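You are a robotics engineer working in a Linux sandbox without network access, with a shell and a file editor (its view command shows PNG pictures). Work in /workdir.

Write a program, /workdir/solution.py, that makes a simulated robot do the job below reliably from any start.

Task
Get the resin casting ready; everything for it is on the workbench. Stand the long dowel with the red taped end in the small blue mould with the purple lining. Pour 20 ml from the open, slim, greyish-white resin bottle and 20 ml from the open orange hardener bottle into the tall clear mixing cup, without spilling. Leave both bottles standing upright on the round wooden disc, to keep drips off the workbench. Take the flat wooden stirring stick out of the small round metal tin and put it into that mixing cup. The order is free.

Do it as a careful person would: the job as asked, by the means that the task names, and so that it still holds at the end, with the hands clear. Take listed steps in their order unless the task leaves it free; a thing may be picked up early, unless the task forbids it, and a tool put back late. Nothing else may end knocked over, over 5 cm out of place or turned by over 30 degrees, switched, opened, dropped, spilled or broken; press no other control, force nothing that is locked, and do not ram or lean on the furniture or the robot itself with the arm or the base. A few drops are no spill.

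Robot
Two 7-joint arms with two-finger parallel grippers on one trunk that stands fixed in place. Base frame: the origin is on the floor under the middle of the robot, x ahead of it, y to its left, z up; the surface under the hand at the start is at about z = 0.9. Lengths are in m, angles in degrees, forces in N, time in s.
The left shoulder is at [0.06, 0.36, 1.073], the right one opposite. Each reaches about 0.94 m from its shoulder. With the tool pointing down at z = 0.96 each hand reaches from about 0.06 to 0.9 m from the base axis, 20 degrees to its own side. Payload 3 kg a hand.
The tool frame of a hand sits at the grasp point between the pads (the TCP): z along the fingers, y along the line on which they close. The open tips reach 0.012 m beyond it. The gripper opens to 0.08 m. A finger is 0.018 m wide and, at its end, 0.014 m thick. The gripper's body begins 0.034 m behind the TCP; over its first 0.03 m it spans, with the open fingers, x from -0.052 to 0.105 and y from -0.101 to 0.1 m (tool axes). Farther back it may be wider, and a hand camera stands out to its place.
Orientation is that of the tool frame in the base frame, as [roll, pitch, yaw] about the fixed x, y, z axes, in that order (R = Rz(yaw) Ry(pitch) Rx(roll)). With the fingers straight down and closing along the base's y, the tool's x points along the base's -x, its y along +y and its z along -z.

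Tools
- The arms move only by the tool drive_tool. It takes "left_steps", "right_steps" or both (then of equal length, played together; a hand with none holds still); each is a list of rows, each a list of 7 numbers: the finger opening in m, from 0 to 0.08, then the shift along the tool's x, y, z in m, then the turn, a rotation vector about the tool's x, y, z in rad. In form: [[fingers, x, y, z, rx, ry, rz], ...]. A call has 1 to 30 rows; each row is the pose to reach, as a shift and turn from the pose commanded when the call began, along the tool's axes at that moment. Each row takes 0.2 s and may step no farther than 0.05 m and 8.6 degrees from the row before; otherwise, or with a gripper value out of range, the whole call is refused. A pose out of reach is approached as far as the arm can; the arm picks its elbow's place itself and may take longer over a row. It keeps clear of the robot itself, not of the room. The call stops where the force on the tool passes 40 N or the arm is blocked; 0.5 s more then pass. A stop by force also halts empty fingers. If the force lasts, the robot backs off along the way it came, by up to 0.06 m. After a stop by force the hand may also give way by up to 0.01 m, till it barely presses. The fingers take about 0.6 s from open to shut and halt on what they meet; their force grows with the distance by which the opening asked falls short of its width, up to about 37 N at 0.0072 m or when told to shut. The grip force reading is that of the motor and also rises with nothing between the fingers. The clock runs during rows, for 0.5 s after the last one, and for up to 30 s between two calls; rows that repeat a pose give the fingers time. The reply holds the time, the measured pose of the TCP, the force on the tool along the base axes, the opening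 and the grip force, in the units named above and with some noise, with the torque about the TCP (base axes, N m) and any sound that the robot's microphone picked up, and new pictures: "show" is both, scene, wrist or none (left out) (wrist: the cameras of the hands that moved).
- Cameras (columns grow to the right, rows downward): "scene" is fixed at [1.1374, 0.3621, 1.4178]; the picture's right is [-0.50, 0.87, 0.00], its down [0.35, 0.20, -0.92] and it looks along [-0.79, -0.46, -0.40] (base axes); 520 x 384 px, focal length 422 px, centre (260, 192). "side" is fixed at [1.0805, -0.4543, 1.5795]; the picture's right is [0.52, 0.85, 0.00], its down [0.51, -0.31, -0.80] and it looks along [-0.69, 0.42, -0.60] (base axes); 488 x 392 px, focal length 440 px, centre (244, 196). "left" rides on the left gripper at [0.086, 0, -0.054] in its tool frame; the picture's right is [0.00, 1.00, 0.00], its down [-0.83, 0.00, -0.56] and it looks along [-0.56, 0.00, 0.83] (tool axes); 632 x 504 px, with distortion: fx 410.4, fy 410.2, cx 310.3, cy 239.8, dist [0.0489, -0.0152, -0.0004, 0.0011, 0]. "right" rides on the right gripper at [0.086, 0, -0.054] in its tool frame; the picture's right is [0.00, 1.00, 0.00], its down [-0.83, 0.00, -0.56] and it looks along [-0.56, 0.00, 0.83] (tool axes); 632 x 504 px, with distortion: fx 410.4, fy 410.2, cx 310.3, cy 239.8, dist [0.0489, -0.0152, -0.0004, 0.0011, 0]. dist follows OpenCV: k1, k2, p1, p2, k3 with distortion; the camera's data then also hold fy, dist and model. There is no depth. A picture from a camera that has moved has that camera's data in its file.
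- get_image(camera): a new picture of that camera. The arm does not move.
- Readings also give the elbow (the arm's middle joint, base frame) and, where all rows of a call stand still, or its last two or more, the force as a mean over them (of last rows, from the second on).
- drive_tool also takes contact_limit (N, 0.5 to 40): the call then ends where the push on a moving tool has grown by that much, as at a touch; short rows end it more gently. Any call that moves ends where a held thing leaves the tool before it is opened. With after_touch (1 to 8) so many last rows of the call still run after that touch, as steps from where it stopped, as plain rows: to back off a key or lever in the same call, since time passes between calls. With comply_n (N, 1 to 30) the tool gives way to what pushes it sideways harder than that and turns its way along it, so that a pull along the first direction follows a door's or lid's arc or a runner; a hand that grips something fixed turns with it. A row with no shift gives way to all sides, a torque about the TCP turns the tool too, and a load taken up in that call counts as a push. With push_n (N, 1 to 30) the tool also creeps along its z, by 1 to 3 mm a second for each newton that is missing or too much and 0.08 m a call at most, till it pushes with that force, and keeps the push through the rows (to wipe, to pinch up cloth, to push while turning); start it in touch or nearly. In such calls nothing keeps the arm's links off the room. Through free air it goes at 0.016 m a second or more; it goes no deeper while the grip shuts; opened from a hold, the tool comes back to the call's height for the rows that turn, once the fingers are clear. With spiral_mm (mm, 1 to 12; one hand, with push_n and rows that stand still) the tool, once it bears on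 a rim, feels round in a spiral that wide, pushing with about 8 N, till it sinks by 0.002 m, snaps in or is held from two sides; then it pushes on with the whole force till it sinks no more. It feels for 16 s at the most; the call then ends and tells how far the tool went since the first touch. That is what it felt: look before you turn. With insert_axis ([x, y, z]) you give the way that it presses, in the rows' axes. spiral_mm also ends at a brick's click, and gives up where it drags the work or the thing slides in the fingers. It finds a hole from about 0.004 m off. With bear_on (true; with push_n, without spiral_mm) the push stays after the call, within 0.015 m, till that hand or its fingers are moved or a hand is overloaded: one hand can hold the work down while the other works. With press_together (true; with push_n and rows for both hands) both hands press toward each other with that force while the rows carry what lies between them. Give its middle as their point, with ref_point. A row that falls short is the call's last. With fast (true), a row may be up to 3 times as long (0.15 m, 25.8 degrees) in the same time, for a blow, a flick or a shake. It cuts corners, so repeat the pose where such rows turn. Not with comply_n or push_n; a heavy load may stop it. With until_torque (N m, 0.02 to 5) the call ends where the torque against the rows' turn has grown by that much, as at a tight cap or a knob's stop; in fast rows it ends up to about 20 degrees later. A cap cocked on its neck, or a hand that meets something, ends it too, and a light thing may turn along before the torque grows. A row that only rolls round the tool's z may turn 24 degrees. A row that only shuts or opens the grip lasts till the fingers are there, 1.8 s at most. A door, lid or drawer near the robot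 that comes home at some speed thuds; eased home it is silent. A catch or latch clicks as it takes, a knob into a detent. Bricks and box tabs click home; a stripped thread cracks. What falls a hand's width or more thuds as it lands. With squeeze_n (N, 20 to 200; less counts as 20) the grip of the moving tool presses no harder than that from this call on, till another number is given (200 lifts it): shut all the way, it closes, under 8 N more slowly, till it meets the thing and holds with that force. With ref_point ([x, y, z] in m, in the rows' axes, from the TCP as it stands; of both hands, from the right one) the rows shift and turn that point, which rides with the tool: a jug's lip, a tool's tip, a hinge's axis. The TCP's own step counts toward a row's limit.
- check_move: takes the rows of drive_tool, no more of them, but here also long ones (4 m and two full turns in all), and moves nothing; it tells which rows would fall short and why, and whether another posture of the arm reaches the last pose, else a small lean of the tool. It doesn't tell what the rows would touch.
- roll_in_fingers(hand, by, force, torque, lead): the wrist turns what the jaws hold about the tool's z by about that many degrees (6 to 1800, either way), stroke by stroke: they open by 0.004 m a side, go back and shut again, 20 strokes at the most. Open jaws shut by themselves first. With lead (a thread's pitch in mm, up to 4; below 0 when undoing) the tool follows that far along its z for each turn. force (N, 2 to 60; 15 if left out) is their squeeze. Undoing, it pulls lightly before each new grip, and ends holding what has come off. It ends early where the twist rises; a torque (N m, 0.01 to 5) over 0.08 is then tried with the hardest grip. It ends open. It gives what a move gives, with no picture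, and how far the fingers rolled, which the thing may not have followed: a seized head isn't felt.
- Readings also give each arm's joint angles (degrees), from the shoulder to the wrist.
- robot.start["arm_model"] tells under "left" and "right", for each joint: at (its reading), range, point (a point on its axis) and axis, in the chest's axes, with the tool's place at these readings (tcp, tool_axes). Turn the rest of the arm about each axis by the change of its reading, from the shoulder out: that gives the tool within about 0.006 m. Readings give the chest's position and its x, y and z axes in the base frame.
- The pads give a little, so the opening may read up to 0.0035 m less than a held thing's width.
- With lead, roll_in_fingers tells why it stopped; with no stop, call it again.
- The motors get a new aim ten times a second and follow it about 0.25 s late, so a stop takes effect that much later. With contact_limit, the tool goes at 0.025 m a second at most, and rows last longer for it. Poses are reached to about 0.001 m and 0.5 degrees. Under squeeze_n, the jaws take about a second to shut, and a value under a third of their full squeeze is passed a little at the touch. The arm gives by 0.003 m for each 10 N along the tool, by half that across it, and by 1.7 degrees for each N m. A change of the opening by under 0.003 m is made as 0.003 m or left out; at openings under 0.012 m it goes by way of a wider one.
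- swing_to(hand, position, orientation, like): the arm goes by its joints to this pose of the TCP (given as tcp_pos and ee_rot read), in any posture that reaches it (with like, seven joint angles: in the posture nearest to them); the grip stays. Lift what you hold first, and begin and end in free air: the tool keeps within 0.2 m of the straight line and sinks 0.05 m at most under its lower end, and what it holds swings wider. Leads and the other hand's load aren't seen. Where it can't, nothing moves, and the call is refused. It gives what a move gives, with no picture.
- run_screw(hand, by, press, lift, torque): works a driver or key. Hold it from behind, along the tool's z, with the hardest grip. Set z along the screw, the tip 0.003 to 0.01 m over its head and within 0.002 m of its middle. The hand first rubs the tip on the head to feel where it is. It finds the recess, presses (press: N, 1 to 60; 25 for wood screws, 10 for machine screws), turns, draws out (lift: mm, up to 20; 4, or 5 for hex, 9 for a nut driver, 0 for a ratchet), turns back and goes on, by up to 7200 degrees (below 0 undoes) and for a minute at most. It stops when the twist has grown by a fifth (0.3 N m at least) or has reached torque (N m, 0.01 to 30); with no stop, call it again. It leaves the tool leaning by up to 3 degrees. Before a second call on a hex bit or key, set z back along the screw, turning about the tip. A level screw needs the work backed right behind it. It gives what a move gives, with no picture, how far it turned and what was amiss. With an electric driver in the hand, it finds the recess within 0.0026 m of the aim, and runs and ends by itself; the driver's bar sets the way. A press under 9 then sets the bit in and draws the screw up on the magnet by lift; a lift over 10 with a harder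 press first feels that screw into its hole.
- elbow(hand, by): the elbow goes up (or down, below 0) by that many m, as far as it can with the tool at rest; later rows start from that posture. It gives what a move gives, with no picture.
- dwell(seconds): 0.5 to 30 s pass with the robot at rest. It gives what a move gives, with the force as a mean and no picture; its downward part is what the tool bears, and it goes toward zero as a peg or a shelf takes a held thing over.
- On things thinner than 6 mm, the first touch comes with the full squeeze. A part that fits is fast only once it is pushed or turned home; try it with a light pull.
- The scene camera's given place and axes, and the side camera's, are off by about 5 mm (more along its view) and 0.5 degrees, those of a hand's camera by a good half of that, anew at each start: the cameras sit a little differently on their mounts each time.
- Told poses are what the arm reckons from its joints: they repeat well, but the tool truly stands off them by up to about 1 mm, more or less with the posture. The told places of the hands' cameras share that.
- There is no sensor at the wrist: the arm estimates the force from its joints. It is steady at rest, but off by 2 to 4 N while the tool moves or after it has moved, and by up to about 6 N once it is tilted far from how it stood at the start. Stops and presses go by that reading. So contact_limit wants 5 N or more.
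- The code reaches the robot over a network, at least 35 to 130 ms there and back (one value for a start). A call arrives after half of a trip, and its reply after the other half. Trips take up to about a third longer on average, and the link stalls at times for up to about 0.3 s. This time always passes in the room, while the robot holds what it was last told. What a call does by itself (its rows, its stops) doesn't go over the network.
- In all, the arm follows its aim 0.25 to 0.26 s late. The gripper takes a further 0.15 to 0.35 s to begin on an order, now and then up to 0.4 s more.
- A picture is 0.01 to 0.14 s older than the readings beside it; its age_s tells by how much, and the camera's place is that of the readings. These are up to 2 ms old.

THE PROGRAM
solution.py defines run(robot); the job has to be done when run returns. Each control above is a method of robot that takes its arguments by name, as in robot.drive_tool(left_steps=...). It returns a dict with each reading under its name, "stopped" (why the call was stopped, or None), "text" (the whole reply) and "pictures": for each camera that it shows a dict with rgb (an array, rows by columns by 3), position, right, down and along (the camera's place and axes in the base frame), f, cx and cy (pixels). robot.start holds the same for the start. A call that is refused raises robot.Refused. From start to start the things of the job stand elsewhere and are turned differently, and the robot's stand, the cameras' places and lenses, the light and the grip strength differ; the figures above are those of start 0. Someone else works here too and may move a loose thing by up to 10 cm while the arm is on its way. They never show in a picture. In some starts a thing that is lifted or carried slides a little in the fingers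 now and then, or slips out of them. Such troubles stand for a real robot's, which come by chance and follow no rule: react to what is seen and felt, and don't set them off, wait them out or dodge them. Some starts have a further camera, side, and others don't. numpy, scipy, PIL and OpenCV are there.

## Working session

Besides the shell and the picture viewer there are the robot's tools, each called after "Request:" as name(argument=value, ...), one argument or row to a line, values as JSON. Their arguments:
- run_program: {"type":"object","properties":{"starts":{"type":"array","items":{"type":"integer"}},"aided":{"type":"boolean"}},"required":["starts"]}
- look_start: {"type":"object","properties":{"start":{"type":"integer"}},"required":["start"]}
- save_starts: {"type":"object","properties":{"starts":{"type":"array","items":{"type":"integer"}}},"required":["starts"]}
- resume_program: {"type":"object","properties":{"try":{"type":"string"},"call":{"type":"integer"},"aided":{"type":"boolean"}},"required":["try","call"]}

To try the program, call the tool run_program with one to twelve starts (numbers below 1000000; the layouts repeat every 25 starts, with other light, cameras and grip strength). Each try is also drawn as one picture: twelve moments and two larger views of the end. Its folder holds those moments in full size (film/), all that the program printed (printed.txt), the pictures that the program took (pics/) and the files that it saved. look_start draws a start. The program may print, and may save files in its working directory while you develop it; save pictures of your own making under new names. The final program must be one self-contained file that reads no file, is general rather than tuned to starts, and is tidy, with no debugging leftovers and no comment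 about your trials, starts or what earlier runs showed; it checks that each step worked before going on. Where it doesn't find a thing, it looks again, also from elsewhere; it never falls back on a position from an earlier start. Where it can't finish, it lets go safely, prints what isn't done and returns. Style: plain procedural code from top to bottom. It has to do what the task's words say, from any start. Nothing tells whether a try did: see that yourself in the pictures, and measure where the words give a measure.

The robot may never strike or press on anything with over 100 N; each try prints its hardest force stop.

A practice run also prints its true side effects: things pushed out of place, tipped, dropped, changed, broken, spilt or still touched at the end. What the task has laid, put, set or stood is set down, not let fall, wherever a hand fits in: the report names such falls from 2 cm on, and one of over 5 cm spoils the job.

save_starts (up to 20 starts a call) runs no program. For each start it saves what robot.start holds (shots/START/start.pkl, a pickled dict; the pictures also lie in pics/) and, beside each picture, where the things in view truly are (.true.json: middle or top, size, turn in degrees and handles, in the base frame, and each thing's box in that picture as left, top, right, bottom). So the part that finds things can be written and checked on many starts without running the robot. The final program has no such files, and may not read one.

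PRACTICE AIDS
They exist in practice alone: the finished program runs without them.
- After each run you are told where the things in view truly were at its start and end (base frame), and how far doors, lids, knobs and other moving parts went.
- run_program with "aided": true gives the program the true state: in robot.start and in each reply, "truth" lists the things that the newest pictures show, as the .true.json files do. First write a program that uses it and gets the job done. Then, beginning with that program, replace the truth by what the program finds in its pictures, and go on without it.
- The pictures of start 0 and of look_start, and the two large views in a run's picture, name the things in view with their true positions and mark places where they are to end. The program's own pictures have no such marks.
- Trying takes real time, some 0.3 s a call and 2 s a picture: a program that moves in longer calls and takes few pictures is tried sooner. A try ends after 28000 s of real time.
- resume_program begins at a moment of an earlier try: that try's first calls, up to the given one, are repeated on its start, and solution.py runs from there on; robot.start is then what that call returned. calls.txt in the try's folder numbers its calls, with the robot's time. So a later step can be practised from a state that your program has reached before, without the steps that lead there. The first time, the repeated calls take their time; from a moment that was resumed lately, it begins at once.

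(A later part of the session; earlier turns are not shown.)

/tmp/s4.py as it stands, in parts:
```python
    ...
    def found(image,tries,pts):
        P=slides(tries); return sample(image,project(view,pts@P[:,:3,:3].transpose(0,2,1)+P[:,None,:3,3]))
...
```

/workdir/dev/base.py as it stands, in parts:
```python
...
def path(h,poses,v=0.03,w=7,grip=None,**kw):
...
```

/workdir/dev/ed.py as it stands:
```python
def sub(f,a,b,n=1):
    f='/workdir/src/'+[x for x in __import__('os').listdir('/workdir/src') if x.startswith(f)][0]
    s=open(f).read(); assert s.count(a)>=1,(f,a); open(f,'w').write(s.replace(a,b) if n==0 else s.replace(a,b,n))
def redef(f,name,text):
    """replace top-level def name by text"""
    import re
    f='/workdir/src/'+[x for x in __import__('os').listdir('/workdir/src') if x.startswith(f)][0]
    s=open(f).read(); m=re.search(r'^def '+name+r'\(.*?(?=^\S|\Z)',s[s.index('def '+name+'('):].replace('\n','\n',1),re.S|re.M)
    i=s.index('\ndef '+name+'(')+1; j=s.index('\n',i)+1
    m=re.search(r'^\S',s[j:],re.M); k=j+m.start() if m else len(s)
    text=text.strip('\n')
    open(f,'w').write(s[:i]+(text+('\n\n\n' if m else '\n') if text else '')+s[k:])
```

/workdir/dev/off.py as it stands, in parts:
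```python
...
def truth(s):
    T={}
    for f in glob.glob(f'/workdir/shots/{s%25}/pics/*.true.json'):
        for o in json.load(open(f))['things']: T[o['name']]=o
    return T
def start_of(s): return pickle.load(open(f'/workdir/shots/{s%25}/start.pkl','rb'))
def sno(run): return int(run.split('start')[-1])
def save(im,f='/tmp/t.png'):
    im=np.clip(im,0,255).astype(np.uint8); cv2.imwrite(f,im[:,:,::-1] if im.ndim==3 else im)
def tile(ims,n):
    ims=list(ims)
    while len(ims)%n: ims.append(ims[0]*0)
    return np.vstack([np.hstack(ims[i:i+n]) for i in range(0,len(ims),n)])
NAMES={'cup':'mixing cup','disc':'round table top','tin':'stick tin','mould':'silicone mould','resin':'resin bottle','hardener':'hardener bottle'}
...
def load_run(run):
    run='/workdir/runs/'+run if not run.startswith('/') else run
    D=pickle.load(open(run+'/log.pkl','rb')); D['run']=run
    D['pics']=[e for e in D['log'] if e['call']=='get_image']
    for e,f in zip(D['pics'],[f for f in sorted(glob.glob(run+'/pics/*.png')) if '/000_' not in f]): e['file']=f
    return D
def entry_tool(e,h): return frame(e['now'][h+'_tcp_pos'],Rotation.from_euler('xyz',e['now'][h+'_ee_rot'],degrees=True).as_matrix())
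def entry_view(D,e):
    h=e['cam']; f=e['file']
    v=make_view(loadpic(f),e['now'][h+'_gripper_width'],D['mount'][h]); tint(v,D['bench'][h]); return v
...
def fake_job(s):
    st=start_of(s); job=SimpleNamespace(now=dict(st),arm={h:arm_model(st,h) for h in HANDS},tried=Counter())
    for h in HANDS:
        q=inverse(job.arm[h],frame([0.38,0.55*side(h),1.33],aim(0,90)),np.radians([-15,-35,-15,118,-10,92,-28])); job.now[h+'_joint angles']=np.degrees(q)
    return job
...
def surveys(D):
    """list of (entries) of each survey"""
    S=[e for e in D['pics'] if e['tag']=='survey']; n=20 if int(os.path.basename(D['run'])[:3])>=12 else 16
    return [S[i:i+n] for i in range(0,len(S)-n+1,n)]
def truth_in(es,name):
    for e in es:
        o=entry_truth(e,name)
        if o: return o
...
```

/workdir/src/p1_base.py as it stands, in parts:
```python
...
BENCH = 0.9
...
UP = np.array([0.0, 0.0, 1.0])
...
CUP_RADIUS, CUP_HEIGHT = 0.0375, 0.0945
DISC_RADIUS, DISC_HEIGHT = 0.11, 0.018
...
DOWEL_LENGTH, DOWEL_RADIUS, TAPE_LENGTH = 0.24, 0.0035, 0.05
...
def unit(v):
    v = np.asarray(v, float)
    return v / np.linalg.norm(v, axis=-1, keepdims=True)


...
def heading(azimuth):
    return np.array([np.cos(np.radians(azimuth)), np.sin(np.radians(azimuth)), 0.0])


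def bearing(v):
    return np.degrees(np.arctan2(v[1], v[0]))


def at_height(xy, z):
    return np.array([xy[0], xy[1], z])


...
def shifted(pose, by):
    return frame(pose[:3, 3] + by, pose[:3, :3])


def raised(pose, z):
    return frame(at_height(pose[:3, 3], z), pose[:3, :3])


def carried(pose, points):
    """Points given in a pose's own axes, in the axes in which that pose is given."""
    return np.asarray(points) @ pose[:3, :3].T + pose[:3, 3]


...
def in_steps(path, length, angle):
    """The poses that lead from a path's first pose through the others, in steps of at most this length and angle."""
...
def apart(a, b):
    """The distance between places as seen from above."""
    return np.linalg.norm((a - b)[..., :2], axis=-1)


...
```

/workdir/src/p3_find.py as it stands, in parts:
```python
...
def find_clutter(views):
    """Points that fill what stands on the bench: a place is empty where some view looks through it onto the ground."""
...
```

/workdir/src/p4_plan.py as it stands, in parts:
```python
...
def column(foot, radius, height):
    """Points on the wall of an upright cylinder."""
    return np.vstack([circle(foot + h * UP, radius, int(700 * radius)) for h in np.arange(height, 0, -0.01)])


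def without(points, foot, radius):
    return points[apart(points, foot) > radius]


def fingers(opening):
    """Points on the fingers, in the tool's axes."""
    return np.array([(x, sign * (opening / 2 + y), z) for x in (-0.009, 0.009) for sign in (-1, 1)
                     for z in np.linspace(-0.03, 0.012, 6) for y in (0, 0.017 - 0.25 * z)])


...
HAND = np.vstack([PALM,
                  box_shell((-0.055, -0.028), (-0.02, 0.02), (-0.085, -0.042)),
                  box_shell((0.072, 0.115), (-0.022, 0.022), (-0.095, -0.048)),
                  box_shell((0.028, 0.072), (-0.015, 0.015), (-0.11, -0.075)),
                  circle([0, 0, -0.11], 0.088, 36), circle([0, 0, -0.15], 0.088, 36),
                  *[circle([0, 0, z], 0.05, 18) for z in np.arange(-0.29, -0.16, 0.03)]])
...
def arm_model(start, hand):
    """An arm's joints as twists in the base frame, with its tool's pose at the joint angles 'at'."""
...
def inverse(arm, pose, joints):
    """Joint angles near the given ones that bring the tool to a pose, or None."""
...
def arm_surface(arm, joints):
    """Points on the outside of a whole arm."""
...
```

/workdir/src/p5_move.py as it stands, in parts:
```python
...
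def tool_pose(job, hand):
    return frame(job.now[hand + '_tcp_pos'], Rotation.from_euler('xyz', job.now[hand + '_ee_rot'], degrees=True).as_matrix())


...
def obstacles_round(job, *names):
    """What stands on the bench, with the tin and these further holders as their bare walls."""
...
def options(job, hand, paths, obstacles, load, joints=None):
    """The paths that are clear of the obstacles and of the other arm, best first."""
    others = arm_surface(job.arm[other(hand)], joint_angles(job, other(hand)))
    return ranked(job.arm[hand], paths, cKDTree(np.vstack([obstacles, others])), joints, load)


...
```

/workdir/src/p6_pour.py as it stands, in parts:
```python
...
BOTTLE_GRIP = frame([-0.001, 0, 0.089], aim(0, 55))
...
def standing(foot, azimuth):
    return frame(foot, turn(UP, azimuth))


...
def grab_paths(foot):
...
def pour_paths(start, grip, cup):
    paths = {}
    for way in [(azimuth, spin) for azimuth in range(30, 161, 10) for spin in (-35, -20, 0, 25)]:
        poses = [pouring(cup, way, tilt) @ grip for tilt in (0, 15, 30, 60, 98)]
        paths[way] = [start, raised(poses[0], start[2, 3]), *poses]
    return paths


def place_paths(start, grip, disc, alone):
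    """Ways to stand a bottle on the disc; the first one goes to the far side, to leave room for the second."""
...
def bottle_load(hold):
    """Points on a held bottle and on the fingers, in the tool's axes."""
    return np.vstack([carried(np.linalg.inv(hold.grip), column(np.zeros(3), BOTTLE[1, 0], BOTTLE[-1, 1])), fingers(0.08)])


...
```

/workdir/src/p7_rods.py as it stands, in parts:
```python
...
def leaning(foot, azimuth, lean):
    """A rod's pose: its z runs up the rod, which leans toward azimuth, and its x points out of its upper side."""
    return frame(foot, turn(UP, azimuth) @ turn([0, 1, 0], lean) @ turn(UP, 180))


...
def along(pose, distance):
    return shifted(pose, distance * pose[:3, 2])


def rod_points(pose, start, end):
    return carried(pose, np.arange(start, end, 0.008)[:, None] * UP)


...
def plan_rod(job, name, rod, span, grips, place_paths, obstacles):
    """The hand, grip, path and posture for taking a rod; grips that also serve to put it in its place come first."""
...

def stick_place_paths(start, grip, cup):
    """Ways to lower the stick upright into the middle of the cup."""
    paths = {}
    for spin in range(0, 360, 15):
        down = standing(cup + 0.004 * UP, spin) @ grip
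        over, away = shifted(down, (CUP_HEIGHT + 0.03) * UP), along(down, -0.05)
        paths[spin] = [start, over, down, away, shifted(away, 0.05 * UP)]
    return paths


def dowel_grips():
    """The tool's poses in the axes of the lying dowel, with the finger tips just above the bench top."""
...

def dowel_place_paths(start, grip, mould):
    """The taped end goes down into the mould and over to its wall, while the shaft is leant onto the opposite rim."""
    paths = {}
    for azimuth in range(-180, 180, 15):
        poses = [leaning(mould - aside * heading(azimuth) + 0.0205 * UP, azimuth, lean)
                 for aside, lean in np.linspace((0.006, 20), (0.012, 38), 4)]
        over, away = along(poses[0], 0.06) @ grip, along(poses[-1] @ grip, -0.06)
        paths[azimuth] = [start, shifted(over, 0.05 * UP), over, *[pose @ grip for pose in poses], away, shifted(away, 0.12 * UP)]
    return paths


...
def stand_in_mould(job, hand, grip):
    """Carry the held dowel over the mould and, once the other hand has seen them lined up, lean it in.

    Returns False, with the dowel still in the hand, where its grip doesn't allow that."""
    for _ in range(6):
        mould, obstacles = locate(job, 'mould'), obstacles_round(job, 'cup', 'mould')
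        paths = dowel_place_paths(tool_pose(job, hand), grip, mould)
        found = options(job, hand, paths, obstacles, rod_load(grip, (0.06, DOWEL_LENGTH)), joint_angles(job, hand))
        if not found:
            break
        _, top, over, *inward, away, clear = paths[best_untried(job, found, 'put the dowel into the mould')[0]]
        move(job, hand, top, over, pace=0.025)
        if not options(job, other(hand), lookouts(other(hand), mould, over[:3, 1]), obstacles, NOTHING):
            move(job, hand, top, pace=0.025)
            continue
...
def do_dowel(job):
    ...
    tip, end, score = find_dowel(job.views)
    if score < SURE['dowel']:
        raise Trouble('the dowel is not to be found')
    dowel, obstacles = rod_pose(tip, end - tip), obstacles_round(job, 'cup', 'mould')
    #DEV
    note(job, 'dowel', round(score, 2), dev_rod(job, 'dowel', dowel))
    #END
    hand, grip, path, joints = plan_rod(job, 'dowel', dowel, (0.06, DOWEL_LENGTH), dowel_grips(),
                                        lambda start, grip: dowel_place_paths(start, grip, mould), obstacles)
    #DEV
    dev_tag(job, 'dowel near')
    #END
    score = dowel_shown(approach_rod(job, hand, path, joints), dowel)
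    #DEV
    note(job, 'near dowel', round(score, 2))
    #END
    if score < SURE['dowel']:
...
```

```bash
cd /workdir && cat > /tmp/r1.py <<'E'
exec(open('/workdir/dev/off.py').read())
D=load_run('016_start64'); L=[e for e in D['log'] if 708<=e['n']<=720]
arm=arm_model(start_of(14),'left'); grip=dowel_grips()[205,-13,180]
ax=np.array([0.5,0.866,0]); piv=np.array([0.443,0.368,1.027]); d=unit(np.array([0.414,0.385,1.053])-piv)
lid=np.array([piv+a*ax+b*d for a in np.linspace(-0.04,0.04,17) for b in np.linspace(0,0.05,11)]); T=cKDTree(lid)
for a,b in zip(L,L[1:]):
    A,B=entry_tool(a,'left'),entry_tool(b,'left'); P=in_steps([A,B],0.01,2)
    print(b['n'],b['call'],B[:3,3].round(3),b['now']['left_wrist_force'],'hand',min(T.query(carried(p,HAND))[0].min() for p in P).round(3),'dowel',min(T.query(rod_points(p@np.linalg.inv(grip),0,0.24))[0].min() for p in P).round(3),
      'arm',T.query(arm_surface(arm,np.radians(b['now']['left_joint angles']))[len(HAND):])[0].min().round(3), 'tip',(B@np.linalg.inv(grip))[:3,3].round(3))
es=surveys(D)[7]; C=find_clutter([entry_view(D,e) for e in es]); print(np.percentile(cKDTree(C).query(lid)[0],[50,90,100]))
print(truth_in(es,'resin box'))
E
python3 /tmp/r1.py
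```

```text
709 dwell [0.538 0.532 0.974] [1.6, 1.4, 1.7] hand 0.059 dowel 0.113 arm 0.121 tip [0.343 0.459 0.962]
710 get_image [0.538 0.532 0.974] [1.6, 1.4, 1.7] hand 0.059 dowel 0.113 arm 0.121 tip [0.343 0.459 0.962]
711 drive_tool [0.527 0.528 0.923] [1.5, -0.9, 1.9] hand 0.058 dowel 0.119 arm 0.078 tip [0.333 0.454 0.911]
712 drive_tool [0.526 0.526 0.914] [0.4, 0.5, 0.9] hand 0.06 dowel 0.155 arm 0.072 tip [0.332 0.453 0.903]
713 drive_tool [0.526 0.526 0.914] [0.2, 0.4, 1.0] hand 0.06 dowel 0.155 arm 0.072 tip [0.332 0.453 0.903]
714 drive_tool [0.525 0.526 0.994] [1.4, -0.9, 2.7] hand 0.048 dowel 0.097 arm 0.127 tip [0.331 0.453 0.983]
715 drive_tool [0.525 0.527 1.2  ] [1.4, 1.2, -0.6] hand 0.051 dowel 0.063 arm 0.254 tip [0.331 0.453 1.189]
716 drive_tool [0.404 0.133 1.177] [0.5, 1.1, 1.4] hand 0.096 dowel 0.002 arm 0.186 tip [0.456 0.163 0.978]
717 swing_to [0.404 0.133 1.177] [2.1, 0.7, 0.1] hand 0.16 dowel 0.179 arm 0.186 tip [0.456 0.163 0.978]
718 drive_tool [0.404 0.133 1.177] [2.0, 0.5, 0.3] hand 0.16 dowel 0.179 arm 0.186 tip [0.456 0.163 0.978]
719 dwell [0.404 0.133 1.177] [2.0, 0.6, 0.4] hand 0.16 dowel 0.179 arm 0.186 tip [0.456 0.163 0.978]
720 get_image [0.404 0.133 1.177] [2.0, 0.6, 0.4] hand 0.16 dowel 0.179 arm 0.186 tip [0.456 0.163 0.978]
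[0.0033 0.0051 0.0068]
{'name': 'resin box', 'centre': [0.423, 0.38, 0.963], 'size': [0.088, 0.046, 0.127], 'yaw': 60.0, 'tilt': 0, 'foot_top_z': [0.9, 1.027]}
```

```bash
cd /workdir && cat > /tmp/e.py <<'E'
exec(open('/workdir/dev/ed.py').read())
redef('p7','stick_place_paths','''
def stick_place_paths(start, grip, cup):
    """Ways to lower the stick into the middle of the cup, upright or leaning a little toward the robot."""
    paths = {}
    for spin, lean in [(spin, lean) for spin in range(0, 360, 15) for lean in (0, 10)]:
        down = leaning(cup + 0.004 * UP, bearing(-cup), lean) @ standing(np.zeros(3), spin) @ grip
        over, away = shifted(down, (CUP_HEIGHT + 0.03) * UP), along(down, -0.05)
        paths[spin, lean] = [start, over, down, away, shifted(away, 0.05 * UP)]
    return paths
''')
redef('p7','dowel_place_paths','''
def dowel_place_paths(start, grip, mould, obstacles):
    """The taped end goes down into the mould and over to its wall, while the shaft is leant onto the opposite rim.

    Ways on which the tip would pass near an obstacle before it is over the mould are left out."""
    paths, tree, tip = {}, cKDTree(obstacles), np.linalg.inv(grip)[:3, 3]
    for azimuth in range(-180, 180, 15):
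        poses = [leaning(mould - aside * heading(azimuth) + 0.0205 * UP, azimuth, lean)
                 for aside, lean in np.linspace((0.006, 20), (0.012, 38), 4)]
        over, away = along(poses[0], 0.06) @ grip, along(poses[-1] @ grip, -0.06)
        top = shifted(over, 0.09 * UP)
        if tree.query([carried(pose, tip) for pose in in_steps([start, top], 0.02, 5)])[0].min() > 0.035:
            paths[azimuth] = [start, top, over, *[pose @ grip for pose in poses], away, shifted(away, 0.12 * UP)]
    return paths
''')
sub('p7','dowel_place_paths(tool_pose(job, hand), grip, mould)','dowel_place_paths(tool_pose(job, hand), grip, mould, obstacles)')
sub('p7','dowel_place_paths(start, grip, mould), obstacles)','dowel_place_paths(start, grip, mould, obstacles), obstacles)')
E
python3 /tmp/e.py; grep -E 'print|level' runs/016_start77/dev.txt | head -14; cat > /tmp/c7.py <<'E'
exec(open('/workdir/dev/off.py').read())
D=load_run('016_start77'); es=[e for e in D['pics'] if e['tag']=='resin level' and e['cam']=='right']
print([e['n'] for e in es])
ims=[entry_view(D,e)['rgb'][:400,130:500] for e in es if 170<e['n']<190][-4:]+[entry_view(D,e)['rgb'][:400,130:500] for e in es if e['n']>200][:1]
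save(tile(ims,5))
E
python3 /tmp/c7.py
```

```text
[65 89s] print 30 grab 135 off 75
[135 208s] print -44 grab 90 off 46
[162 269s] level 55.0 score 1.32 rival 0.32
[171 287s] level 50.4 score 1.24 rival 0.19
[180 306s] level 51.6 score 0.58 rival 0.53
[184 313s] level 44.8 score 0.61 rival 0.58
[188 320s] level 51.6 score 0.4 rival 0.37
[274 446s] print -15 grab 105 off 60
[290 480s] level 42.2 score 1.08 rival 0.15
[299 499s] level 41.2 score 1.09 rival 0.14
[310 519s] level 41.2 score 1.16 rival 0.3
[323 546s] level 39.2 score 1.12 rival 0.35
[398 650s] print 12 grab 75 off 63
[414 684s] level 52.8 score 1.22 rival 0.6
[151, 162, 171, 180, 184, 188, 290, 299, 306, 310, 319, 323]
```

View /tmp/t.png

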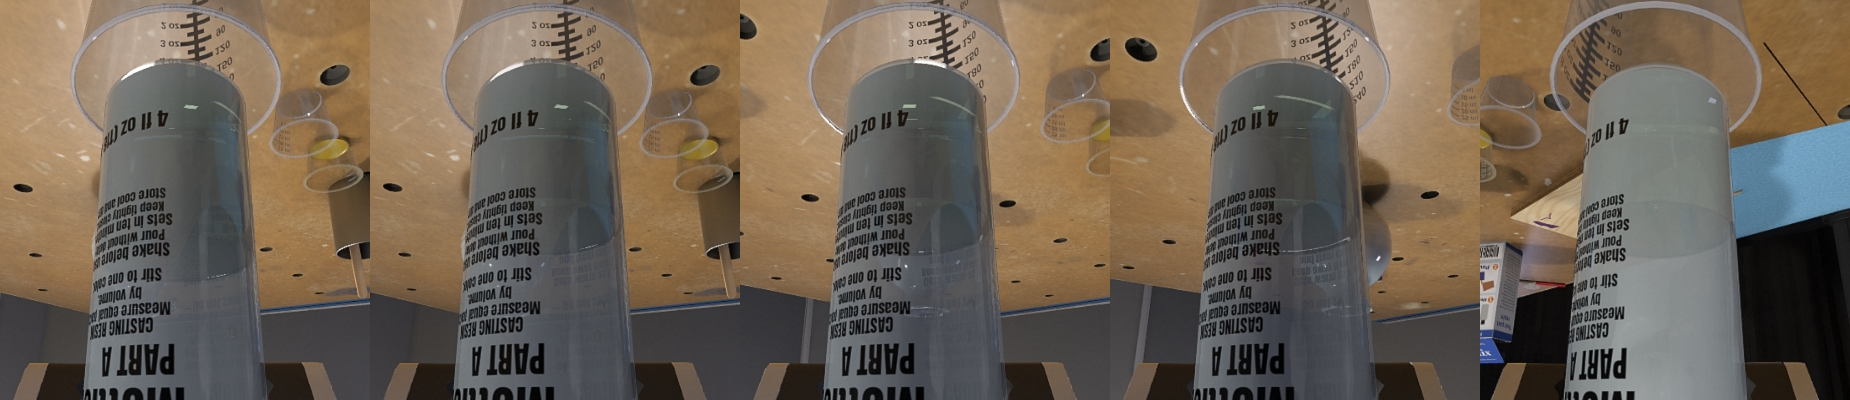

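```bash
cd /workdir; python3 - <<'E'
exec(open('/workdir/dev/off.py').read())
for s in range(15):
    T=truth(s); o=np.array(T['stick tin']['centre'][:2])-[0.56,0.22]
    r=lambda n:(np.array(T[NAMES[n]]['centre'][:2])-o).round(2).tolist()
    print(s,o.round(2),'dowel',r('dowel'),T['taped dowel']['yaw'],'cup',r('cup'),'res',r('resin'),'hard',r('hardener'),'disc',r('disc'),'mould',r('mould'))
E
cat dev/plan_test.py | head -30
```

```text
0 [0. 0.] dowel [0.36, 0.28] -7.0 cup [0.62, -0.08] res [0.44, -0.18] hard [0.63, -0.4] disc [0.4, -0.34] mould [0.4, 0.1]
1 [0.05 0.05] dowel [0.36, 0.28] -7.0 cup [0.56, -0.06] res [0.43, -0.15] hard [0.75, -0.17] disc [0.36, -0.33] mould [0.4, 0.1]
2 [ 0.   -0.05] dowel [0.34, 0.5] -153.0 cup [0.59, -0.08] res [0.39, -0.15] hard [0.81, -0.14] disc [0.46, -0.39] mould [0.4, 0.1]
3 [ 0.   -0.05] dowel [0.51, 0.37] -91.0 cup [0.72, -0.07] res [0.49, -0.17] hard [0.6, -0.32] disc [0.37, -0.37] mould [0.4, 0.1]
4 [0. 0.] dowel [0.56, 0.29] 179.0 cup [0.69, -0.06] res [0.4, -0.18] hard [0.78, -0.13] disc [0.38, -0.35] mould [0.4, 0.1]
5 [0. 0.] dowel [0.36, 0.28] -7.0 cup [0.56, -0.04] res [0.6, -0.28] hard [0.67, -0.03] disc [0.36, -0.38] mould [0.4, 0.1]
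6 [0.05 0.05] dowel [0.36, 0.28] -7.0 cup [0.59, -0.08] res [0.35, -0.16] hard [0.69, -0.14] disc [0.4, -0.35] mould [0.4, 0.1]
7 [0. 0.] dowel [0.36, 0.28] -7.0 cup [0.69, -0.02] res [0.49, -0.12] hard [0.69, -0.23] disc [0.36, -0.29] mould [0.4, 0.1]
8 [0.05 0.  ] dowel [0.36, 0.28] -7.0 cup [0.57, -0.09] res [0.62, -0.25] hard [0.63, -0.37] disc [0.43, -0.36] mould [0.4, 0.1]
9 [ 0.   -0.05] dowel [0.4, 0.3] -176.0 cup [0.74, -0.06] res [0.51, -0.27] hard [0.5, -0.02] disc [0.33, -0.33] mould [0.4, 0.1]
10 [0. 0.] dowel [0.38, 0.31] 2.0 cup [0.51, -0.08] res [0.53, -0.36] hard [0.67, -0.02] disc [0.32, -0.4] mould [0.4, 0.1]
11 [ 0.   -0.05] dowel [0.33, 0.28] -176.0 cup [0.65, -0.14] res [0.5, -0.17] hard [0.67, 0.01] disc [0.41, -0.4] mould [0.4, 0.1]
12 [ 0.   -0.05] dowel [0.36, 0.28] -7.0 cup [0.64, -0.03] res [0.59, -0.18] hard [0.8, -0.17] disc [0.39, -0.34] mould [0.4, 0.1]
13 [0. 0.] dowel [0.33, 0.48] -4.0 cup [0.74, -0.04] res [0.46, -0.18] hard [0.62, -0.27] disc [0.39, -0.38] mould [0.4, 0.1]
14 [0. 0.] dowel [0.44, 0.5] -160.0 cup [0.66, -0.1] res [0.53, -0.02] hard [0.68, 0.04] disc [0.36, -0.37] mould [0.4, 0.1]
exec(open('/workdir/dev/off.py').read())
def note(job,*a):
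    if a[0]=='choose': print('   ',*a[1:])
    else: print('   ',*a,end='')
for s in map(int,sys.argv[1:]):
    T=truth(s); job=fake_job(s); C=pickle.load(open(f'/workdir/dev/clutter_{s}.pkl','rb'))
    P={n:at_height(T[NAMES[n]]['centre'],BENCH) for n in('cup','tin','mould')}
    print('layout',s,'cup',P['cup'][:2])
    t=time.time(); job.found=P; job.clutter=C; job.dowel=NOTHING
    ob=obstacles_round(job,'tin','cup')
    r=plan_rod(job,'stick',rod_pose(*true_rod(T['stirring stick'],STICK_LENGTH)),(0,STICK_LENGTH),stick_grips(),lambda a,g:stick_place_paths(a,g,P['cup']),ob)
    t1=time.time()
    f,w=true_rod(T['taped dowel'],DOWEL_LENGTH); d=rod_pose(f+w*DOWEL_LENGTH,-w)
    ob=obstacles_round(job,'tin','cup','mould')
    try: r=plan_rod(job,'dowel',d,(0.06,DOWEL_LENGTH),dowel_grips(),lambda a,g:dowel_place_paths(a,g,P['mould']),ob)
    except Trouble as x: print(x)
    print('    time',round(t1-t),round(time.time()-t1))
```

```bash
cd /workdir && cat > dev/mc_dowel.py <<'E'
exec(open('/workdir/dev/off.py').read())
cv2.setNumThreads(1)
LOG=[]
def note(job,*a): LOG.append(a)
run=sys.argv[1]; rng=np.random.default_rng(int(sys.argv[2])); D=load_run(run); es=surveys(D)[3]; s=sno(run)
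V=[entry_view(D,e) for e in es]; C=find_clutter(V); T=truth(s); o=np.r_[np.array(T['stick tin']['centre'][:2])-[0.56,0.22],0]
job=fake_job(s); job.found={n:at_height(T[NAMES[n]]['centre'],BENCH) for n in('cup','tin','mould')}; job.clutter=C; job.rods={}
ob=obstacles_round(job,'cup','mould'); low=cKDTree(C[C[:,2]<0.945][:,:2]); n=0
while n<int(sys.argv[3]):
    c=o+[rng.uniform(0.32,0.6),rng.uniform(0.25,0.53),BENCH+DOWEL_RADIUS]; az=rng.uniform(0,360); d=leaning(c-0.12*heading(az),az,90)
    clear=low.query(rod_points(d,0,0.24)[:,:2])[0].min()
    if clear<0.008: continue
    n+=1; job.tried=Counter(); LOG.clear(); t=time.time()
    try: plan_rod(job,'dowel',d,(0.06,DOWEL_LENGTH),dowel_grips(),lambda a,g:dowel_place_paths(a,g,job.found['mould'],ob),ob)
    except Trouble as x: pass
    print((c-o)[:2].round(2),round(az),round(clear*1000),LOG[0][1],LOG[0][4],LOG[1][3],round(time.time()-t),flush=True)
E
(OMP_NUM_THREADS=1 timeout 560 python3 dev/mc_dowel.py 014_start52 1 24 > /tmp/m1.txt 2>&1 &) ; OMP_NUM_THREADS=1 timeout 560 python3 dev/mc_dowel.py 014_start55 2 24 > /tmp/m2.txt 2>&1; sleep 10; cat /tmp/m1.txt; echo; cat /tmp/m2.txt
```

```text
[0.46 0.52] 52 13 57 4 [(0.44, ('left', (205, -26, 180)))] 7
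[0.59 0.34] 152 27 30 4 [(0.23, ('left', (175, 13, 180)))] 7
[0.55 0.36] 198 21 127 10 [(0.55, ('left', (70, 0, 0)))] 17
[0.33 0.46] 194 22 11 4 [(0.33, ('right', (130, -13, 0)))] 8
[0.45 0.29] 145 17 4 0 [(0.19, ('right', (40, -13, 180)))] 2
[0.59 0.45] 195 23 163 4 [(0.75, ('left', (115, 13, 0)))] 9
[0.4  0.29] 349 38 37 4 [(0.23, ('left', (175, -26, 180)))] 5
[0.46 0.28] 224 59 138 4 [(0.67, ('right', (190, -13, 180)))] 5
[0.54 0.42] 330 41 81 4 [(0.68, ('left', (190, -13, 180)))] 6
[0.54 0.3 ] 289 42 12 4 [(0.23, ('left', (85, -13, 180)))] 4
[0.37 0.27] 308 56 131 4 [(0.68, ('right', (160, -13, 0)))] 5
[0.56 0.5 ] 170 51 152 4 [(0.79, ('left', (145, 13, 0)))] 9
[0.4  0.25] 232 28 124 4 [(0.71, ('right', (130, -13, 0)))] 8
[0.52 0.48] 101 74 98 5 [(0.53, ('left', (145, -13, 0)))] 9
[0.59 0.29] 174 62 89 6 [(0.37, ('left', (55, 0, 0)))] 12
[0.57 0.37] 212 57 164 4 [(0.73, ('left', (130, 13, 0)))] 10
[0.55 0.5 ] 238 32 142 13 [(0.63, ('left', (85, 0, 0)))] 18
[0.55 0.27] 297 43 9 4 [(0.17, ('left', (220, -13, 180)))] 4
[0.37 0.36] 114 17 4 0 [(0.2, ('right', (25, 13, 180)))] 3
[0.32 0.32] 152 50 54 4 [(0.6, ('right', (190, 0, 180)))] 7
[0.52 0.43] 155 38 76 4 [(0.35, ('left', (130, 26, 0)))] 11
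[0.56 0.43] 292 100 93 4 [(0.7, ('left', (175, -13, 180)))] 10
[0.6  0.32] 92 133 158 4 [(0.84, ('left', (145, 0, 0)))] 8
[0.34 0.32] 275 44 68 4 [(0.43, ('right', (175, -13, 0)))] 5

[0.35 0.42] 262 10 13 2 [(0.15, ('right', (220, -26, 180)))] 5
[0.5  0.41] 54 20 57 4 [(0.57, ('left', (190, -13, 0)))] 7
[0.44 0.44] 152 12 2 2 [(0.11, ('left', (190, -13, 0)))] 3
[0.46 0.5 ] 279 15 63 4 [(0.22, ('left', (85, 13, 0)))] 7
[0.51 0.28] 38 68 120 4 [(0.57, ('left', (220, 0, 0)))] 6
[0.56 0.43] 146 68 86 4 [(0.71, ('left', (115, 13, 0)))] 8
[0.44 0.5 ] 221 39 108 4 [(0.37, ('left', (145, 26, 0)))] 7
[0.55 0.39] 249 89 88 7 [(0.41, ('left', (85, 13, 0)))] 14
[0.43 0.52] 213 9 39 0 [(0.42, ('left', (25, 13, 0)))] 7
[0.53 0.36] 71 82 57 4 [(0.61, ('left', (205, -13, 180)))] 4
[0.35 0.26] 300 19 156 4 [(0.54, ('right', (190, 13, 0)))] 6
[0.53 0.41] 222 18 93 7 [(0.33, ('left', (55, 0, 0)))] 17
[0.55 0.28] 21 92 91 4 [(0.65, ('left', (220, 0, 0)))] 10
[0.59 0.37] 115 108 183 4 [(0.78, ('left', (145, 13, 0)))] 12
[0.33 0.36] 132 29 11 4 [(0.11, ('right', (220, 13, 180)))] 8
[0.47 0.25] 53 16 169 5 [(0.46, ('right', (70, 0, 0)))] 11
[0.59 0.27] 75 128 105 4 [(0.69, ('left', (190, 0, 0)))] 8
[0.48 0.47] 23 14 66 4 [(0.62, ('left', (220, -13, 180)))] 6
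[0.57 0.49] 286 73 309 6 [(0.69, ('left', (145, 0, 180)))] 14
[0.33 0.52] 221 9 52 4 [(0.27, ('left', (145, 26, 0)))] 8
[0.55 0.4 ] 285 86 68 4 [(0.52, ('left', (175, -13, 180)))] 6
[0.43 0.52] 218 14 35 4 [(0.19, ('left', (160, 26, 0)))] 10
[0.59 0.26] 318 61 3 0 [(0.13, ('left', (25, -26, 180)))] 1
[0.47 0.33] 38 32 38 4 [(0.48, ('left', (220, -13, 0)))] 4
```

```bash
cd /workdir && cat > dev/mc_bottle.py <<'E'
exec(open('/workdir/dev/off.py').read())
cv2.setNumThreads(1)
run=sys.argv[1]; rng=np.random.default_rng(int(sys.argv[2])); D=load_run(run); es=surveys(D)[0]; s=sno(run)
V=[entry_view(D,e) for e in es]; C=find_clutter(V); T=truth(s); o=np.r_[np.array(T['stick tin']['centre'][:2])-[0.56,0.22],0]
job=fake_job(s); P={n:at_height(T[NAMES[n]]['centre'],BENCH) for n in('cup','tin','resin','hardener')}; job.rods={}
for n in('cup','resin','hardener'): C=without(C,P[n],0.06)
low=cKDTree(C[C[:,2]<0.945][:,:2]); n=0
col=lambda f:np.vstack([column(f,0.025,0.1),column(f,0.013,0.135)])
while n<int(sys.argv[3]):
    u=lambda a,b,c,d:o+[rng.uniform(a,b),rng.uniform(c,d),BENCH]
    cup,res,hard,disc=u(.5,.76,-.15,0),u(.34,.64,-.38,0),u(.48,.82,-.42,.06),u(.32,.46,-.41,-.29)
    if min(apart(cup,res),apart(cup,hard))<0.09 or apart(res,hard)<0.075 or min(apart(disc,res),apart(disc,hard))<0.15: continue
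    if min(low.query(np.array([res,hard])[:,:2])[0].min(),low.query(cup[:2])[0]-0.015)<0.035: continue
    n+=1; job.found=dict(P,cup=cup); t=time.time(); out=[]
    for foot,oth,alone in((res,hard,True),(hard,disc+DISC_HEIGHT*UP+0.048*heading(180),False)):
        job.clutter=np.vstack([C,col(oth)]); ob=obstacles_round(job,'cup'); paths=grab_paths(foot)
        F=options(job,'right',paths,ob,fingers(0.08)); out.append(f'grab {len(set(f[1] for f in F))} {F[0][0] if F else 0:.2f}')
        if not F: continue
        _,az,q=F[0]; arm=job.arm['right']
        for p in in_steps(paths[az],0.03,12): q=inverse(arm,p,q)
        hold=SimpleNamespace(grip=BOTTLE_GRIP); pp=pour_paths(paths[az][-1],BOTTLE_GRIP,cup); F=options(job,'right',pp,ob,bottle_load(hold),q); out.append(f'pour {len(F)} {F[0][0] if F else 0:.2f}')
        if not F: continue
        w=F[0][1]
        for p in in_steps(pp[w][:3],0.03,12): q=inverse(arm,p,q)
        F=options(job,'right',place_paths(raised(pp[w][2],paths[az][-1][2,3]),BOTTLE_GRIP,disc,alone),ob,bottle_load(hold),q); out.append(f'disc {len(F)} {F[0][0] if F else 0:.2f} |')
    print(*[(p-o)[:2].round(2) for p in(cup,res,hard,disc)],*out,flush=True)
E
(OMP_NUM_THREADS=1 timeout 560 python3 dev/mc_bottle.py 014_start52 1 22 > /tmp/m1.txt 2>&1 &) ; OMP_NUM_THREADS=1 timeout 560 python3 dev/mc_bottle.py 014_start56 2 22 > /tmp/m2.txt 2>&1; sleep 20; cat /tmp/m1.txt; echo; cat /tmp/m2.txt
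```

```text
[ 0.63 -0.01] [ 0.38 -0.02] [ 0.59 -0.22] [ 0.44 -0.36] grab 10 0.79 pour 37 0.49 disc 10 0.76 | grab 13 0.89 pour 37 0.49 disc 29 0.80 |
[ 0.75 -0.04] [ 0.5  -0.27] [0.53 0.05] [ 0.39 -0.4 ] grab 13 0.85 pour 13 0.40 disc 9 0.70 | grab 15 0.92 pour 14 0.39 disc 26 0.81 |
[ 0.66 -0.03] [ 0.52 -0.03] [ 0.49 -0.17] [ 0.38 -0.4 ] grab 6 0.50 pour 29 0.47 disc 7 0.68 | grab 13 0.88 pour 31 0.47 disc 24 0.75 |
[ 0.72 -0.02] [ 0.6 -0.2] [ 0.57 -0.42] [ 0.41 -0.32] grab 12 0.89 pour 18 0.40 disc 8 0.72 | grab 4 0.41 pour 17 0.41 disc 30 0.83 |
[ 0.72 -0.11] [ 0.4  -0.14] [0.75 0.04] [ 0.34 -0.35] grab 9 0.82 pour 21 0.45 disc 5 0.56 | grab 2 0.56 pour 25 0.47 disc 26 0.75 |
[ 0.67 -0.11] [ 0.57 -0.3 ] [ 0.76 -0.39] [ 0.44 -0.39] grab 10 0.80 pour 39 0.49 disc 11 0.75 | grab 7 0.85 pour 38 0.49 disc 28 0.81 |
[ 0.71 -0.1 ] [ 0.5  -0.31] [ 0.82 -0.3 ] [ 0.36 -0.4 ] grab 12 0.84 pour 26 0.47 disc 8 0.63 | grab 7 0.90 pour 26 0.47 disc 23 0.79 |
[ 0.57 -0.1 ] [ 0.43 -0.16] [ 0.81 -0.05] [ 0.43 -0.32] grab 8 0.61 pour 55 0.47 disc 10 0.74 | grab 9 0.86 pour 54 0.49 disc 31 0.86 |
[ 0.63 -0.03] [ 0.43 -0.09] [ 0.66 -0.35] [ 0.46 -0.36] grab 8 0.85 pour 38 0.49 disc 10 0.78 | grab 8 0.77 pour 33 0.47 disc 27 0.84 |
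[ 0.58 -0.02] [ 0.38 -0.1 ] [ 0.54 -0.23] [ 0.35 -0.31] grab 5 0.74 pour 54 0.49 disc 6 0.59 | grab 12 0.88 pour 53 0.50 disc 29 0.77 |
[ 0.6 -0. ] [ 0.53 -0.12] [ 0.66 -0.27] [ 0.38 -0.3 ] grab 12 0.76 pour 42 0.49 disc 7 0.64 | grab 12 0.80 pour 35 0.47 disc 30 0.79 |
[ 0.55 -0.  ] [ 0.57 -0.24] [ 0.7  -0.24] [ 0.37 -0.35] grab 9 0.71 pour 56 0.47 disc 9 0.64 | grab 12 0.89 pour 56 0.49 disc 27 0.82 |
[ 0.5  -0.08] [ 0.63 -0.27] [ 0.73 -0.21] [ 0.35 -0.3 ] grab 13 0.81 pour 52 0.47 disc 6 0.58 | grab 11 0.92 pour 55 0.47 disc 31 0.75 |
[ 0.5 -0.1] [ 0.64 -0.28] [ 0.77 -0.13] [ 0.43 -0.33] grab 9 0.82 pour 55 0.46 disc 10 0.75 | grab 11 0.92 pour 55 0.46 disc 30 0.81 |
[ 0.59 -0.04] [ 0.35 -0.21] [ 0.61 -0.19] [ 0.34 -0.38] grab 7 0.68 pour 50 0.47 disc 7 0.57 | grab 14 0.91 pour 49 0.50 disc 25 0.75 |
[ 0.53 -0.1 ] [ 0.37 -0.15] [ 0.57 -0.29] [ 0.36 -0.4 ] grab 5 0.66 pour 54 0.48 disc 10 0.63 | grab 10 0.79 pour 55 0.48 disc 20 0.77 |
[ 0.51 -0.14] [ 0.4  -0.22] [0.64 0.  ] [ 0.36 -0.41] grab 7 0.58 pour 49 0.45 disc 10 0.65 | grab 10 0.90 pour 48 0.46 disc 17 0.71 |
[ 0.71 -0.14] [ 0.37 -0.01] [ 0.74 -0.26] [ 0.34 -0.36] grab 9 0.86 pour 11 0.40 disc 5 0.56 | grab 10 0.87 pour 28 0.47 disc 25 0.75 |
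[ 0.62 -0.14] [ 0.53 -0.15] [ 0.49 -0.03] [ 0.43 -0.3 ] grab 2 0.36 pour 52 0.47 disc 10 0.74 | grab 12 0.65 pour 54 0.49 disc 31 0.86 |
[ 0.61 -0.06] [ 0.63 -0.21] [ 0.76 -0.39] [ 0.37 -0.34] grab 11 0.91 pour 49 0.48 disc 7 0.67 | grab 6 0.85 pour 45 0.49 disc 28 0.80 |
[ 0.52 -0.14] [ 0.42 -0.16] [ 0.75 -0.29] [ 0.36 -0.31] grab 1 0.19 pour 42 0.39 disc 7 0.39 | grab 10 0.86 pour 49 0.46 disc 30 0.77 |
[ 0.61 -0.06] [ 0.45 -0.12] [ 0.55 -0.25] [ 0.4  -0.36] grab 8 0.32 pour 45 0.50 disc 8 0.70 | grab 11 0.84 pour 45 0.50 disc 28 0.81 |

[ 0.57 -0.11] [ 0.58 -0.35] [ 0.68 -0.07] [ 0.35 -0.4 ] grab 10 0.81 pour 35 0.49 disc 8 0.67 | grab 6 0.31 pour 39 0.50 disc 25 0.82 |
[ 0.58 -0.01] [ 0.48 -0.12] [ 0.52 -0.37] [ 0.35 -0.3 ] grab 15 0.90 pour 21 0.46 disc 8 0.72 | grab 9 0.83 pour 21 0.46 disc 31 0.84 |
[ 0.68 -0.02] [ 0.53 -0.23] [ 0.66 -0.14] [ 0.44 -0.36] grab 14 0.90 pour 6 0.37 disc 12 0.77 | grab 10 0.94 pour 8 0.37 disc 30 0.83 |
[ 0.73 -0.06] [ 0.59 -0.19] [ 0.72 -0.26] [ 0.39 -0.38] grab 11 0.79 pour 4 0.28 disc 9 0.63 | grab 11 0.93 pour 4 0.31 disc 27 0.81 |
[ 0.7  -0.06] [ 0.53 -0.19] [ 0.81 -0.31] [ 0.42 -0.34] grab 14 0.91 pour 9 0.39 disc 10 0.80 | grab 9 0.85 pour 9 0.39 disc 30 0.82 |
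[ 0.51 -0.11] [ 0.62 -0.08] [ 0.48 -0.28] [ 0.32 -0.31] grab 6 0.49 pour 56 0.49 disc 5 0.63 | grab 12 0.89 pour 55 0.50 disc 30 0.80 |
[ 0.53 -0.14] [ 0.63 -0.21] [ 0.59 -0.4 ] [ 0.37 -0.37] grab 6 0.74 pour 56 0.50 disc 10 0.74 | grab 10 0.77 pour 47 0.46 disc 28 0.85 |
[ 0.71 -0.09] [ 0.63 -0.15] [ 0.81 -0.4 ] [ 0.44 -0.34] grab 8 0.92 pour 8 0.38 disc 13 0.80 | grab 7 0.81 pour 8 0.39 disc 31 0.80 |
[ 0.75 -0.11] [ 0.42 -0.22] [ 0.58 -0.11] [ 0.45 -0.39] grab 12 0.87 pour 2 0.29 disc 14 0.84 | grab 13 0.93 pour 3 0.27 disc 29 0.75 |
[ 0.63 -0.05] [ 0.49 -0.03] [0.73 0.  ] [ 0.34 -0.39] grab 14 0.73 pour 15 0.42 disc 7 0.70 | grab 0 0.00
[ 0.52 -0.03] [ 0.63 -0.37] [ 0.75 -0.07] [ 0.45 -0.38] grab 8 0.83 pour 29 0.47 disc 13 0.83 | grab 8 0.85 pour 35 0.49 disc 30 0.87 |
[ 0.69 -0.11] [ 0.36 -0.1 ] [ 0.49 -0.08] [ 0.36 -0.35] grab 7 0.42 pour 12 0.40 disc 9 0.73 | grab 15 0.89 pour 14 0.37 disc 30 0.72 |
[ 0.73 -0.11] [ 0.48 -0.25] [ 0.54 -0.19] [ 0.35 -0.31] grab 6 0.73 pour 7 0.36 disc 8 0.70 | grab 14 0.91 pour 7 0.34 disc 31 0.81 |
[ 0.76 -0.11] [ 0.52 -0.21] [ 0.56 -0.39] [ 0.34 -0.37] grab 13 0.75 pour 3 0.30 disc 8 0.60 | grab 11 0.73 pour 3 0.28 disc 28 0.67 |
[ 0.52 -0.13] [ 0.35 -0.14] [ 0.65 -0.3 ] [ 0.39 -0.36] grab 7 0.70 pour 55 0.49 disc 10 0.77 | grab 10 0.82 pour 56 0.50 disc 28 0.85 |
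[ 0.67 -0.01] [ 0.45 -0.13] [0.55 0.03] [ 0.41 -0.39] grab 15 0.89 pour 0 0.00 grab 12 0.84 pour 7 0.36 disc 28 0.67 |
[ 0.7  -0.02] [ 0.44 -0.06] [ 0.5  -0.17] [ 0.36 -0.36] grab 7 0.68 pour 5 0.33 disc 8 0.71 | grab 15 0.90 pour 5 0.33 disc 29 0.75 |
[ 0.56 -0.02] [ 0.43 -0.02] [ 0.52 -0.21] [ 0.38 -0.32] grab 12 0.67 pour 28 0.47 disc 9 0.76 | grab 13 0.91 pour 28 0.48 disc 31 0.86 |
[ 0.64 -0.06] [ 0.49 -0.02] [ 0.74 -0.36] [ 0.43 -0.3 ] grab 14 0.75 pour 17 0.42 disc 11 0.85 | grab 10 0.87 pour 17 0.42 disc 31 0.71 |
[ 0.52 -0.04] [ 0.37 -0.05] [ 0.62 -0.05] [ 0.33 -0.34] grab 14 0.62 pour 27 0.49 disc 7 0.66 | grab 0 0.00
[ 0.69 -0.06] [ 0.55 -0.34] [0.66 0.06] [ 0.4  -0.39] grab 12 0.82 pour 3 0.32 disc 10 0.77 | grab 7 0.71 pour 9 0.39 disc 28 0.83 |
[ 0.67 -0.14] [ 0.4  -0.06] [ 0.61 -0.3 ] [ 0.32 -0.33] grab 16 0.90 pour 20 0.44 disc 7 0.66 | grab 13 0.83 pour 20 0.44 disc 31 0.79 |
```

```bash
cd /workdir && cat > /tmp/d1.py <<'E'
exec(open('/workdir/dev/off.py').read())
import re
for run in [os.path.dirname(f) for f in sorted(glob.glob('/workdir/runs/01[2346]_start*/log.pkl'))]:
    D=load_run(run); t=open(run+'/dev.txt').read(); g=re.findall(r'choose take the dowel \d+ \[(.*)\]',t); az=re.findall(r'put the dowel into the mould \d+ \[(.*)\]',t)
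    a=truth_in(D['pics'],'mould'); b=truth_in(D['pics'][::-1],'mould'); d=truth_in(D['pics'][::-1],'dowel')
    if g: print(os.path.basename(run),sno(run)%25,g[-1],az[-1:],(np.subtract(b['centre'],a['centre'])[:2]*1000).round(),d['tilt'],d['foot_top_z'][0],re.findall(r'slid ([\d.]+)',t))
E
python3 /tmp/d1.py
```

```text
012_start26 1 (0.56, ('right', (205, 0, 0))) ['(0.83, 150)'] [0. 0.] 50 0.917 ['0.0021']
012_start27 2 (0.11, ('left', (55, -26, 180))) ['(0.62, -150)'] [1. 1.] 48 0.919 ['0.002']
012_start28 3 (0.3, ('left', (220, -26, 180))) ['(0.71, 0)'] [1. 0.] 50 0.917 ['0.0005']
012_start30 5 (0.6, ('right', (160, -13, 180))) ['(0.92, 150)'] [ 2. -1.] 50 0.917 ['0.0']
012_start31 6 (0.56, ('right', (205, 0, 0))) ['(0.83, 150)'] [5. 0.] 50 0.917 ['0.0021']
012_start32 7 (0.6, ('right', (160, -13, 180))) ['(0.92, 150)'] [0. 0.] 50 0.917 ['0.001']
012_start36 11 (0.56, ('right', (100, 13, 0))) ['(0.56, -45)'] [0. 1.] 50 0.917 ['0.0017']
013_start37 12 (0.71, ('right', (175, -13, 180))) ['(0.91, 165)'] [1. 0.] 50 0.917 ['0.0032']
013_start38 13 (0.22, ('left', (145, 13, 0))) ['(0.84, -165)'] [1. 1.] 49 0.917 ['0.0026']
013_start39 14 (0.62, ('left', (205, -13, 180))) ['(0.75, -150)'] [4. 2.] 50 0.917 ['0.0022']
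013_start50 0 (0.64, ('right', (205, 0, 180))) ['(0.91, 135)'] [ 2. -2.] 50 0.917 ['0.0036']
013_start54 4 (0.52, ('left', (205, -13, 0))) ['(0.82, 165)'] [3. 0.] 49 0.918 ['0.0026']
013_start58 8 (0.67, ('right', (175, -13, 180))) ['(0.93, 135)'] [0. 0.] 49 0.918 ['0.0008']
013_start59 9 (0.51, ('left', (100, 13, 0))) ['(0.5, 75)'] [-1. -1.] 50 0.917 ['0.0086', '0.0059', '0.0035']
013_start60 10 (0.42, ('right', (190, -13, 0))) ['(0.86, -180)'] [6. 0.] 50 0.917 ['0.0017']
014_start51 1 (0.54, ('right', (205, 0, 0))) ['(0.83, 150)'] [1. 0.] 50 0.917 ['0.0018']
014_start52 2 (0.11, ('left', (55, -26, 180))) ['(0.61, -150)'] [1. 1.] 50 0.917 ['0.0032']
014_start53 3 (0.33, ('left', (205, -26, 180))) ['(0.69, 0)'] [-1.  1.] 49 0.918 ['0.0011']
014_start55 5 (0.59, ('right', (160, -13, 180))) ['(0.92, 150)'] [0. 0.] 47 0.92 ['0.0']
014_start56 6 (0.54, ('right', (205, 0, 0))) ['(0.83, 150)'] [0. 0.] 50 0.917 ['0.0011']
014_start57 7 (0.61, ('right', (160, -13, 180))) ['(0.92, 150)'] [0. 0.] 47 0.919 ['0.0005']
014_start61 11 (0.62, ('right', (145, 26, 0))) ['(0.88, -45)'] [0. 0.] 49 0.917 ['0.0006']
014_start62 12 (0.69, ('right', (175, -13, 180))) ['(0.9, 165)'] [1. 0.] 49 0.917 ['0.01', '0.0016']
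016_start63 13 (0.15, ('left', (145, 13, 0))) ['(0.83, -150)'] [0. 0.] 50 0.917 ['0.0015', '0.0005']
016_start64 14 (0.62, ('left', (205, -13, 180))) ['(0.8, -180)'] [2. 0.] 50 0.917 ['0.0015', '0.0026']
016_start75 0 (0.61, ('right', (205, 0, 180))) ['(0.93, 150)'] [-1.  0.] 48 0.919 ['0.0017', '0.0024']
016_start77 2 (0.12, ('left', (55, -26, 180))) ['(0.6, -180)'] [14.  2.] 41 0.925 ['0.0052', '0.0061', '0.0018']
016_start78 3 (0.33, ('left', (205, -26, 180))) ['(0.77, -135)'] [0. 0.] 47 0.919 ['0.0091', '0.002']
016_start83 8 (0.64, ('right', (175, -13, 180))) ['(0.93, 135)'] [ 7. -2.] 50 0.918 ['0.008', '0.0046']
```

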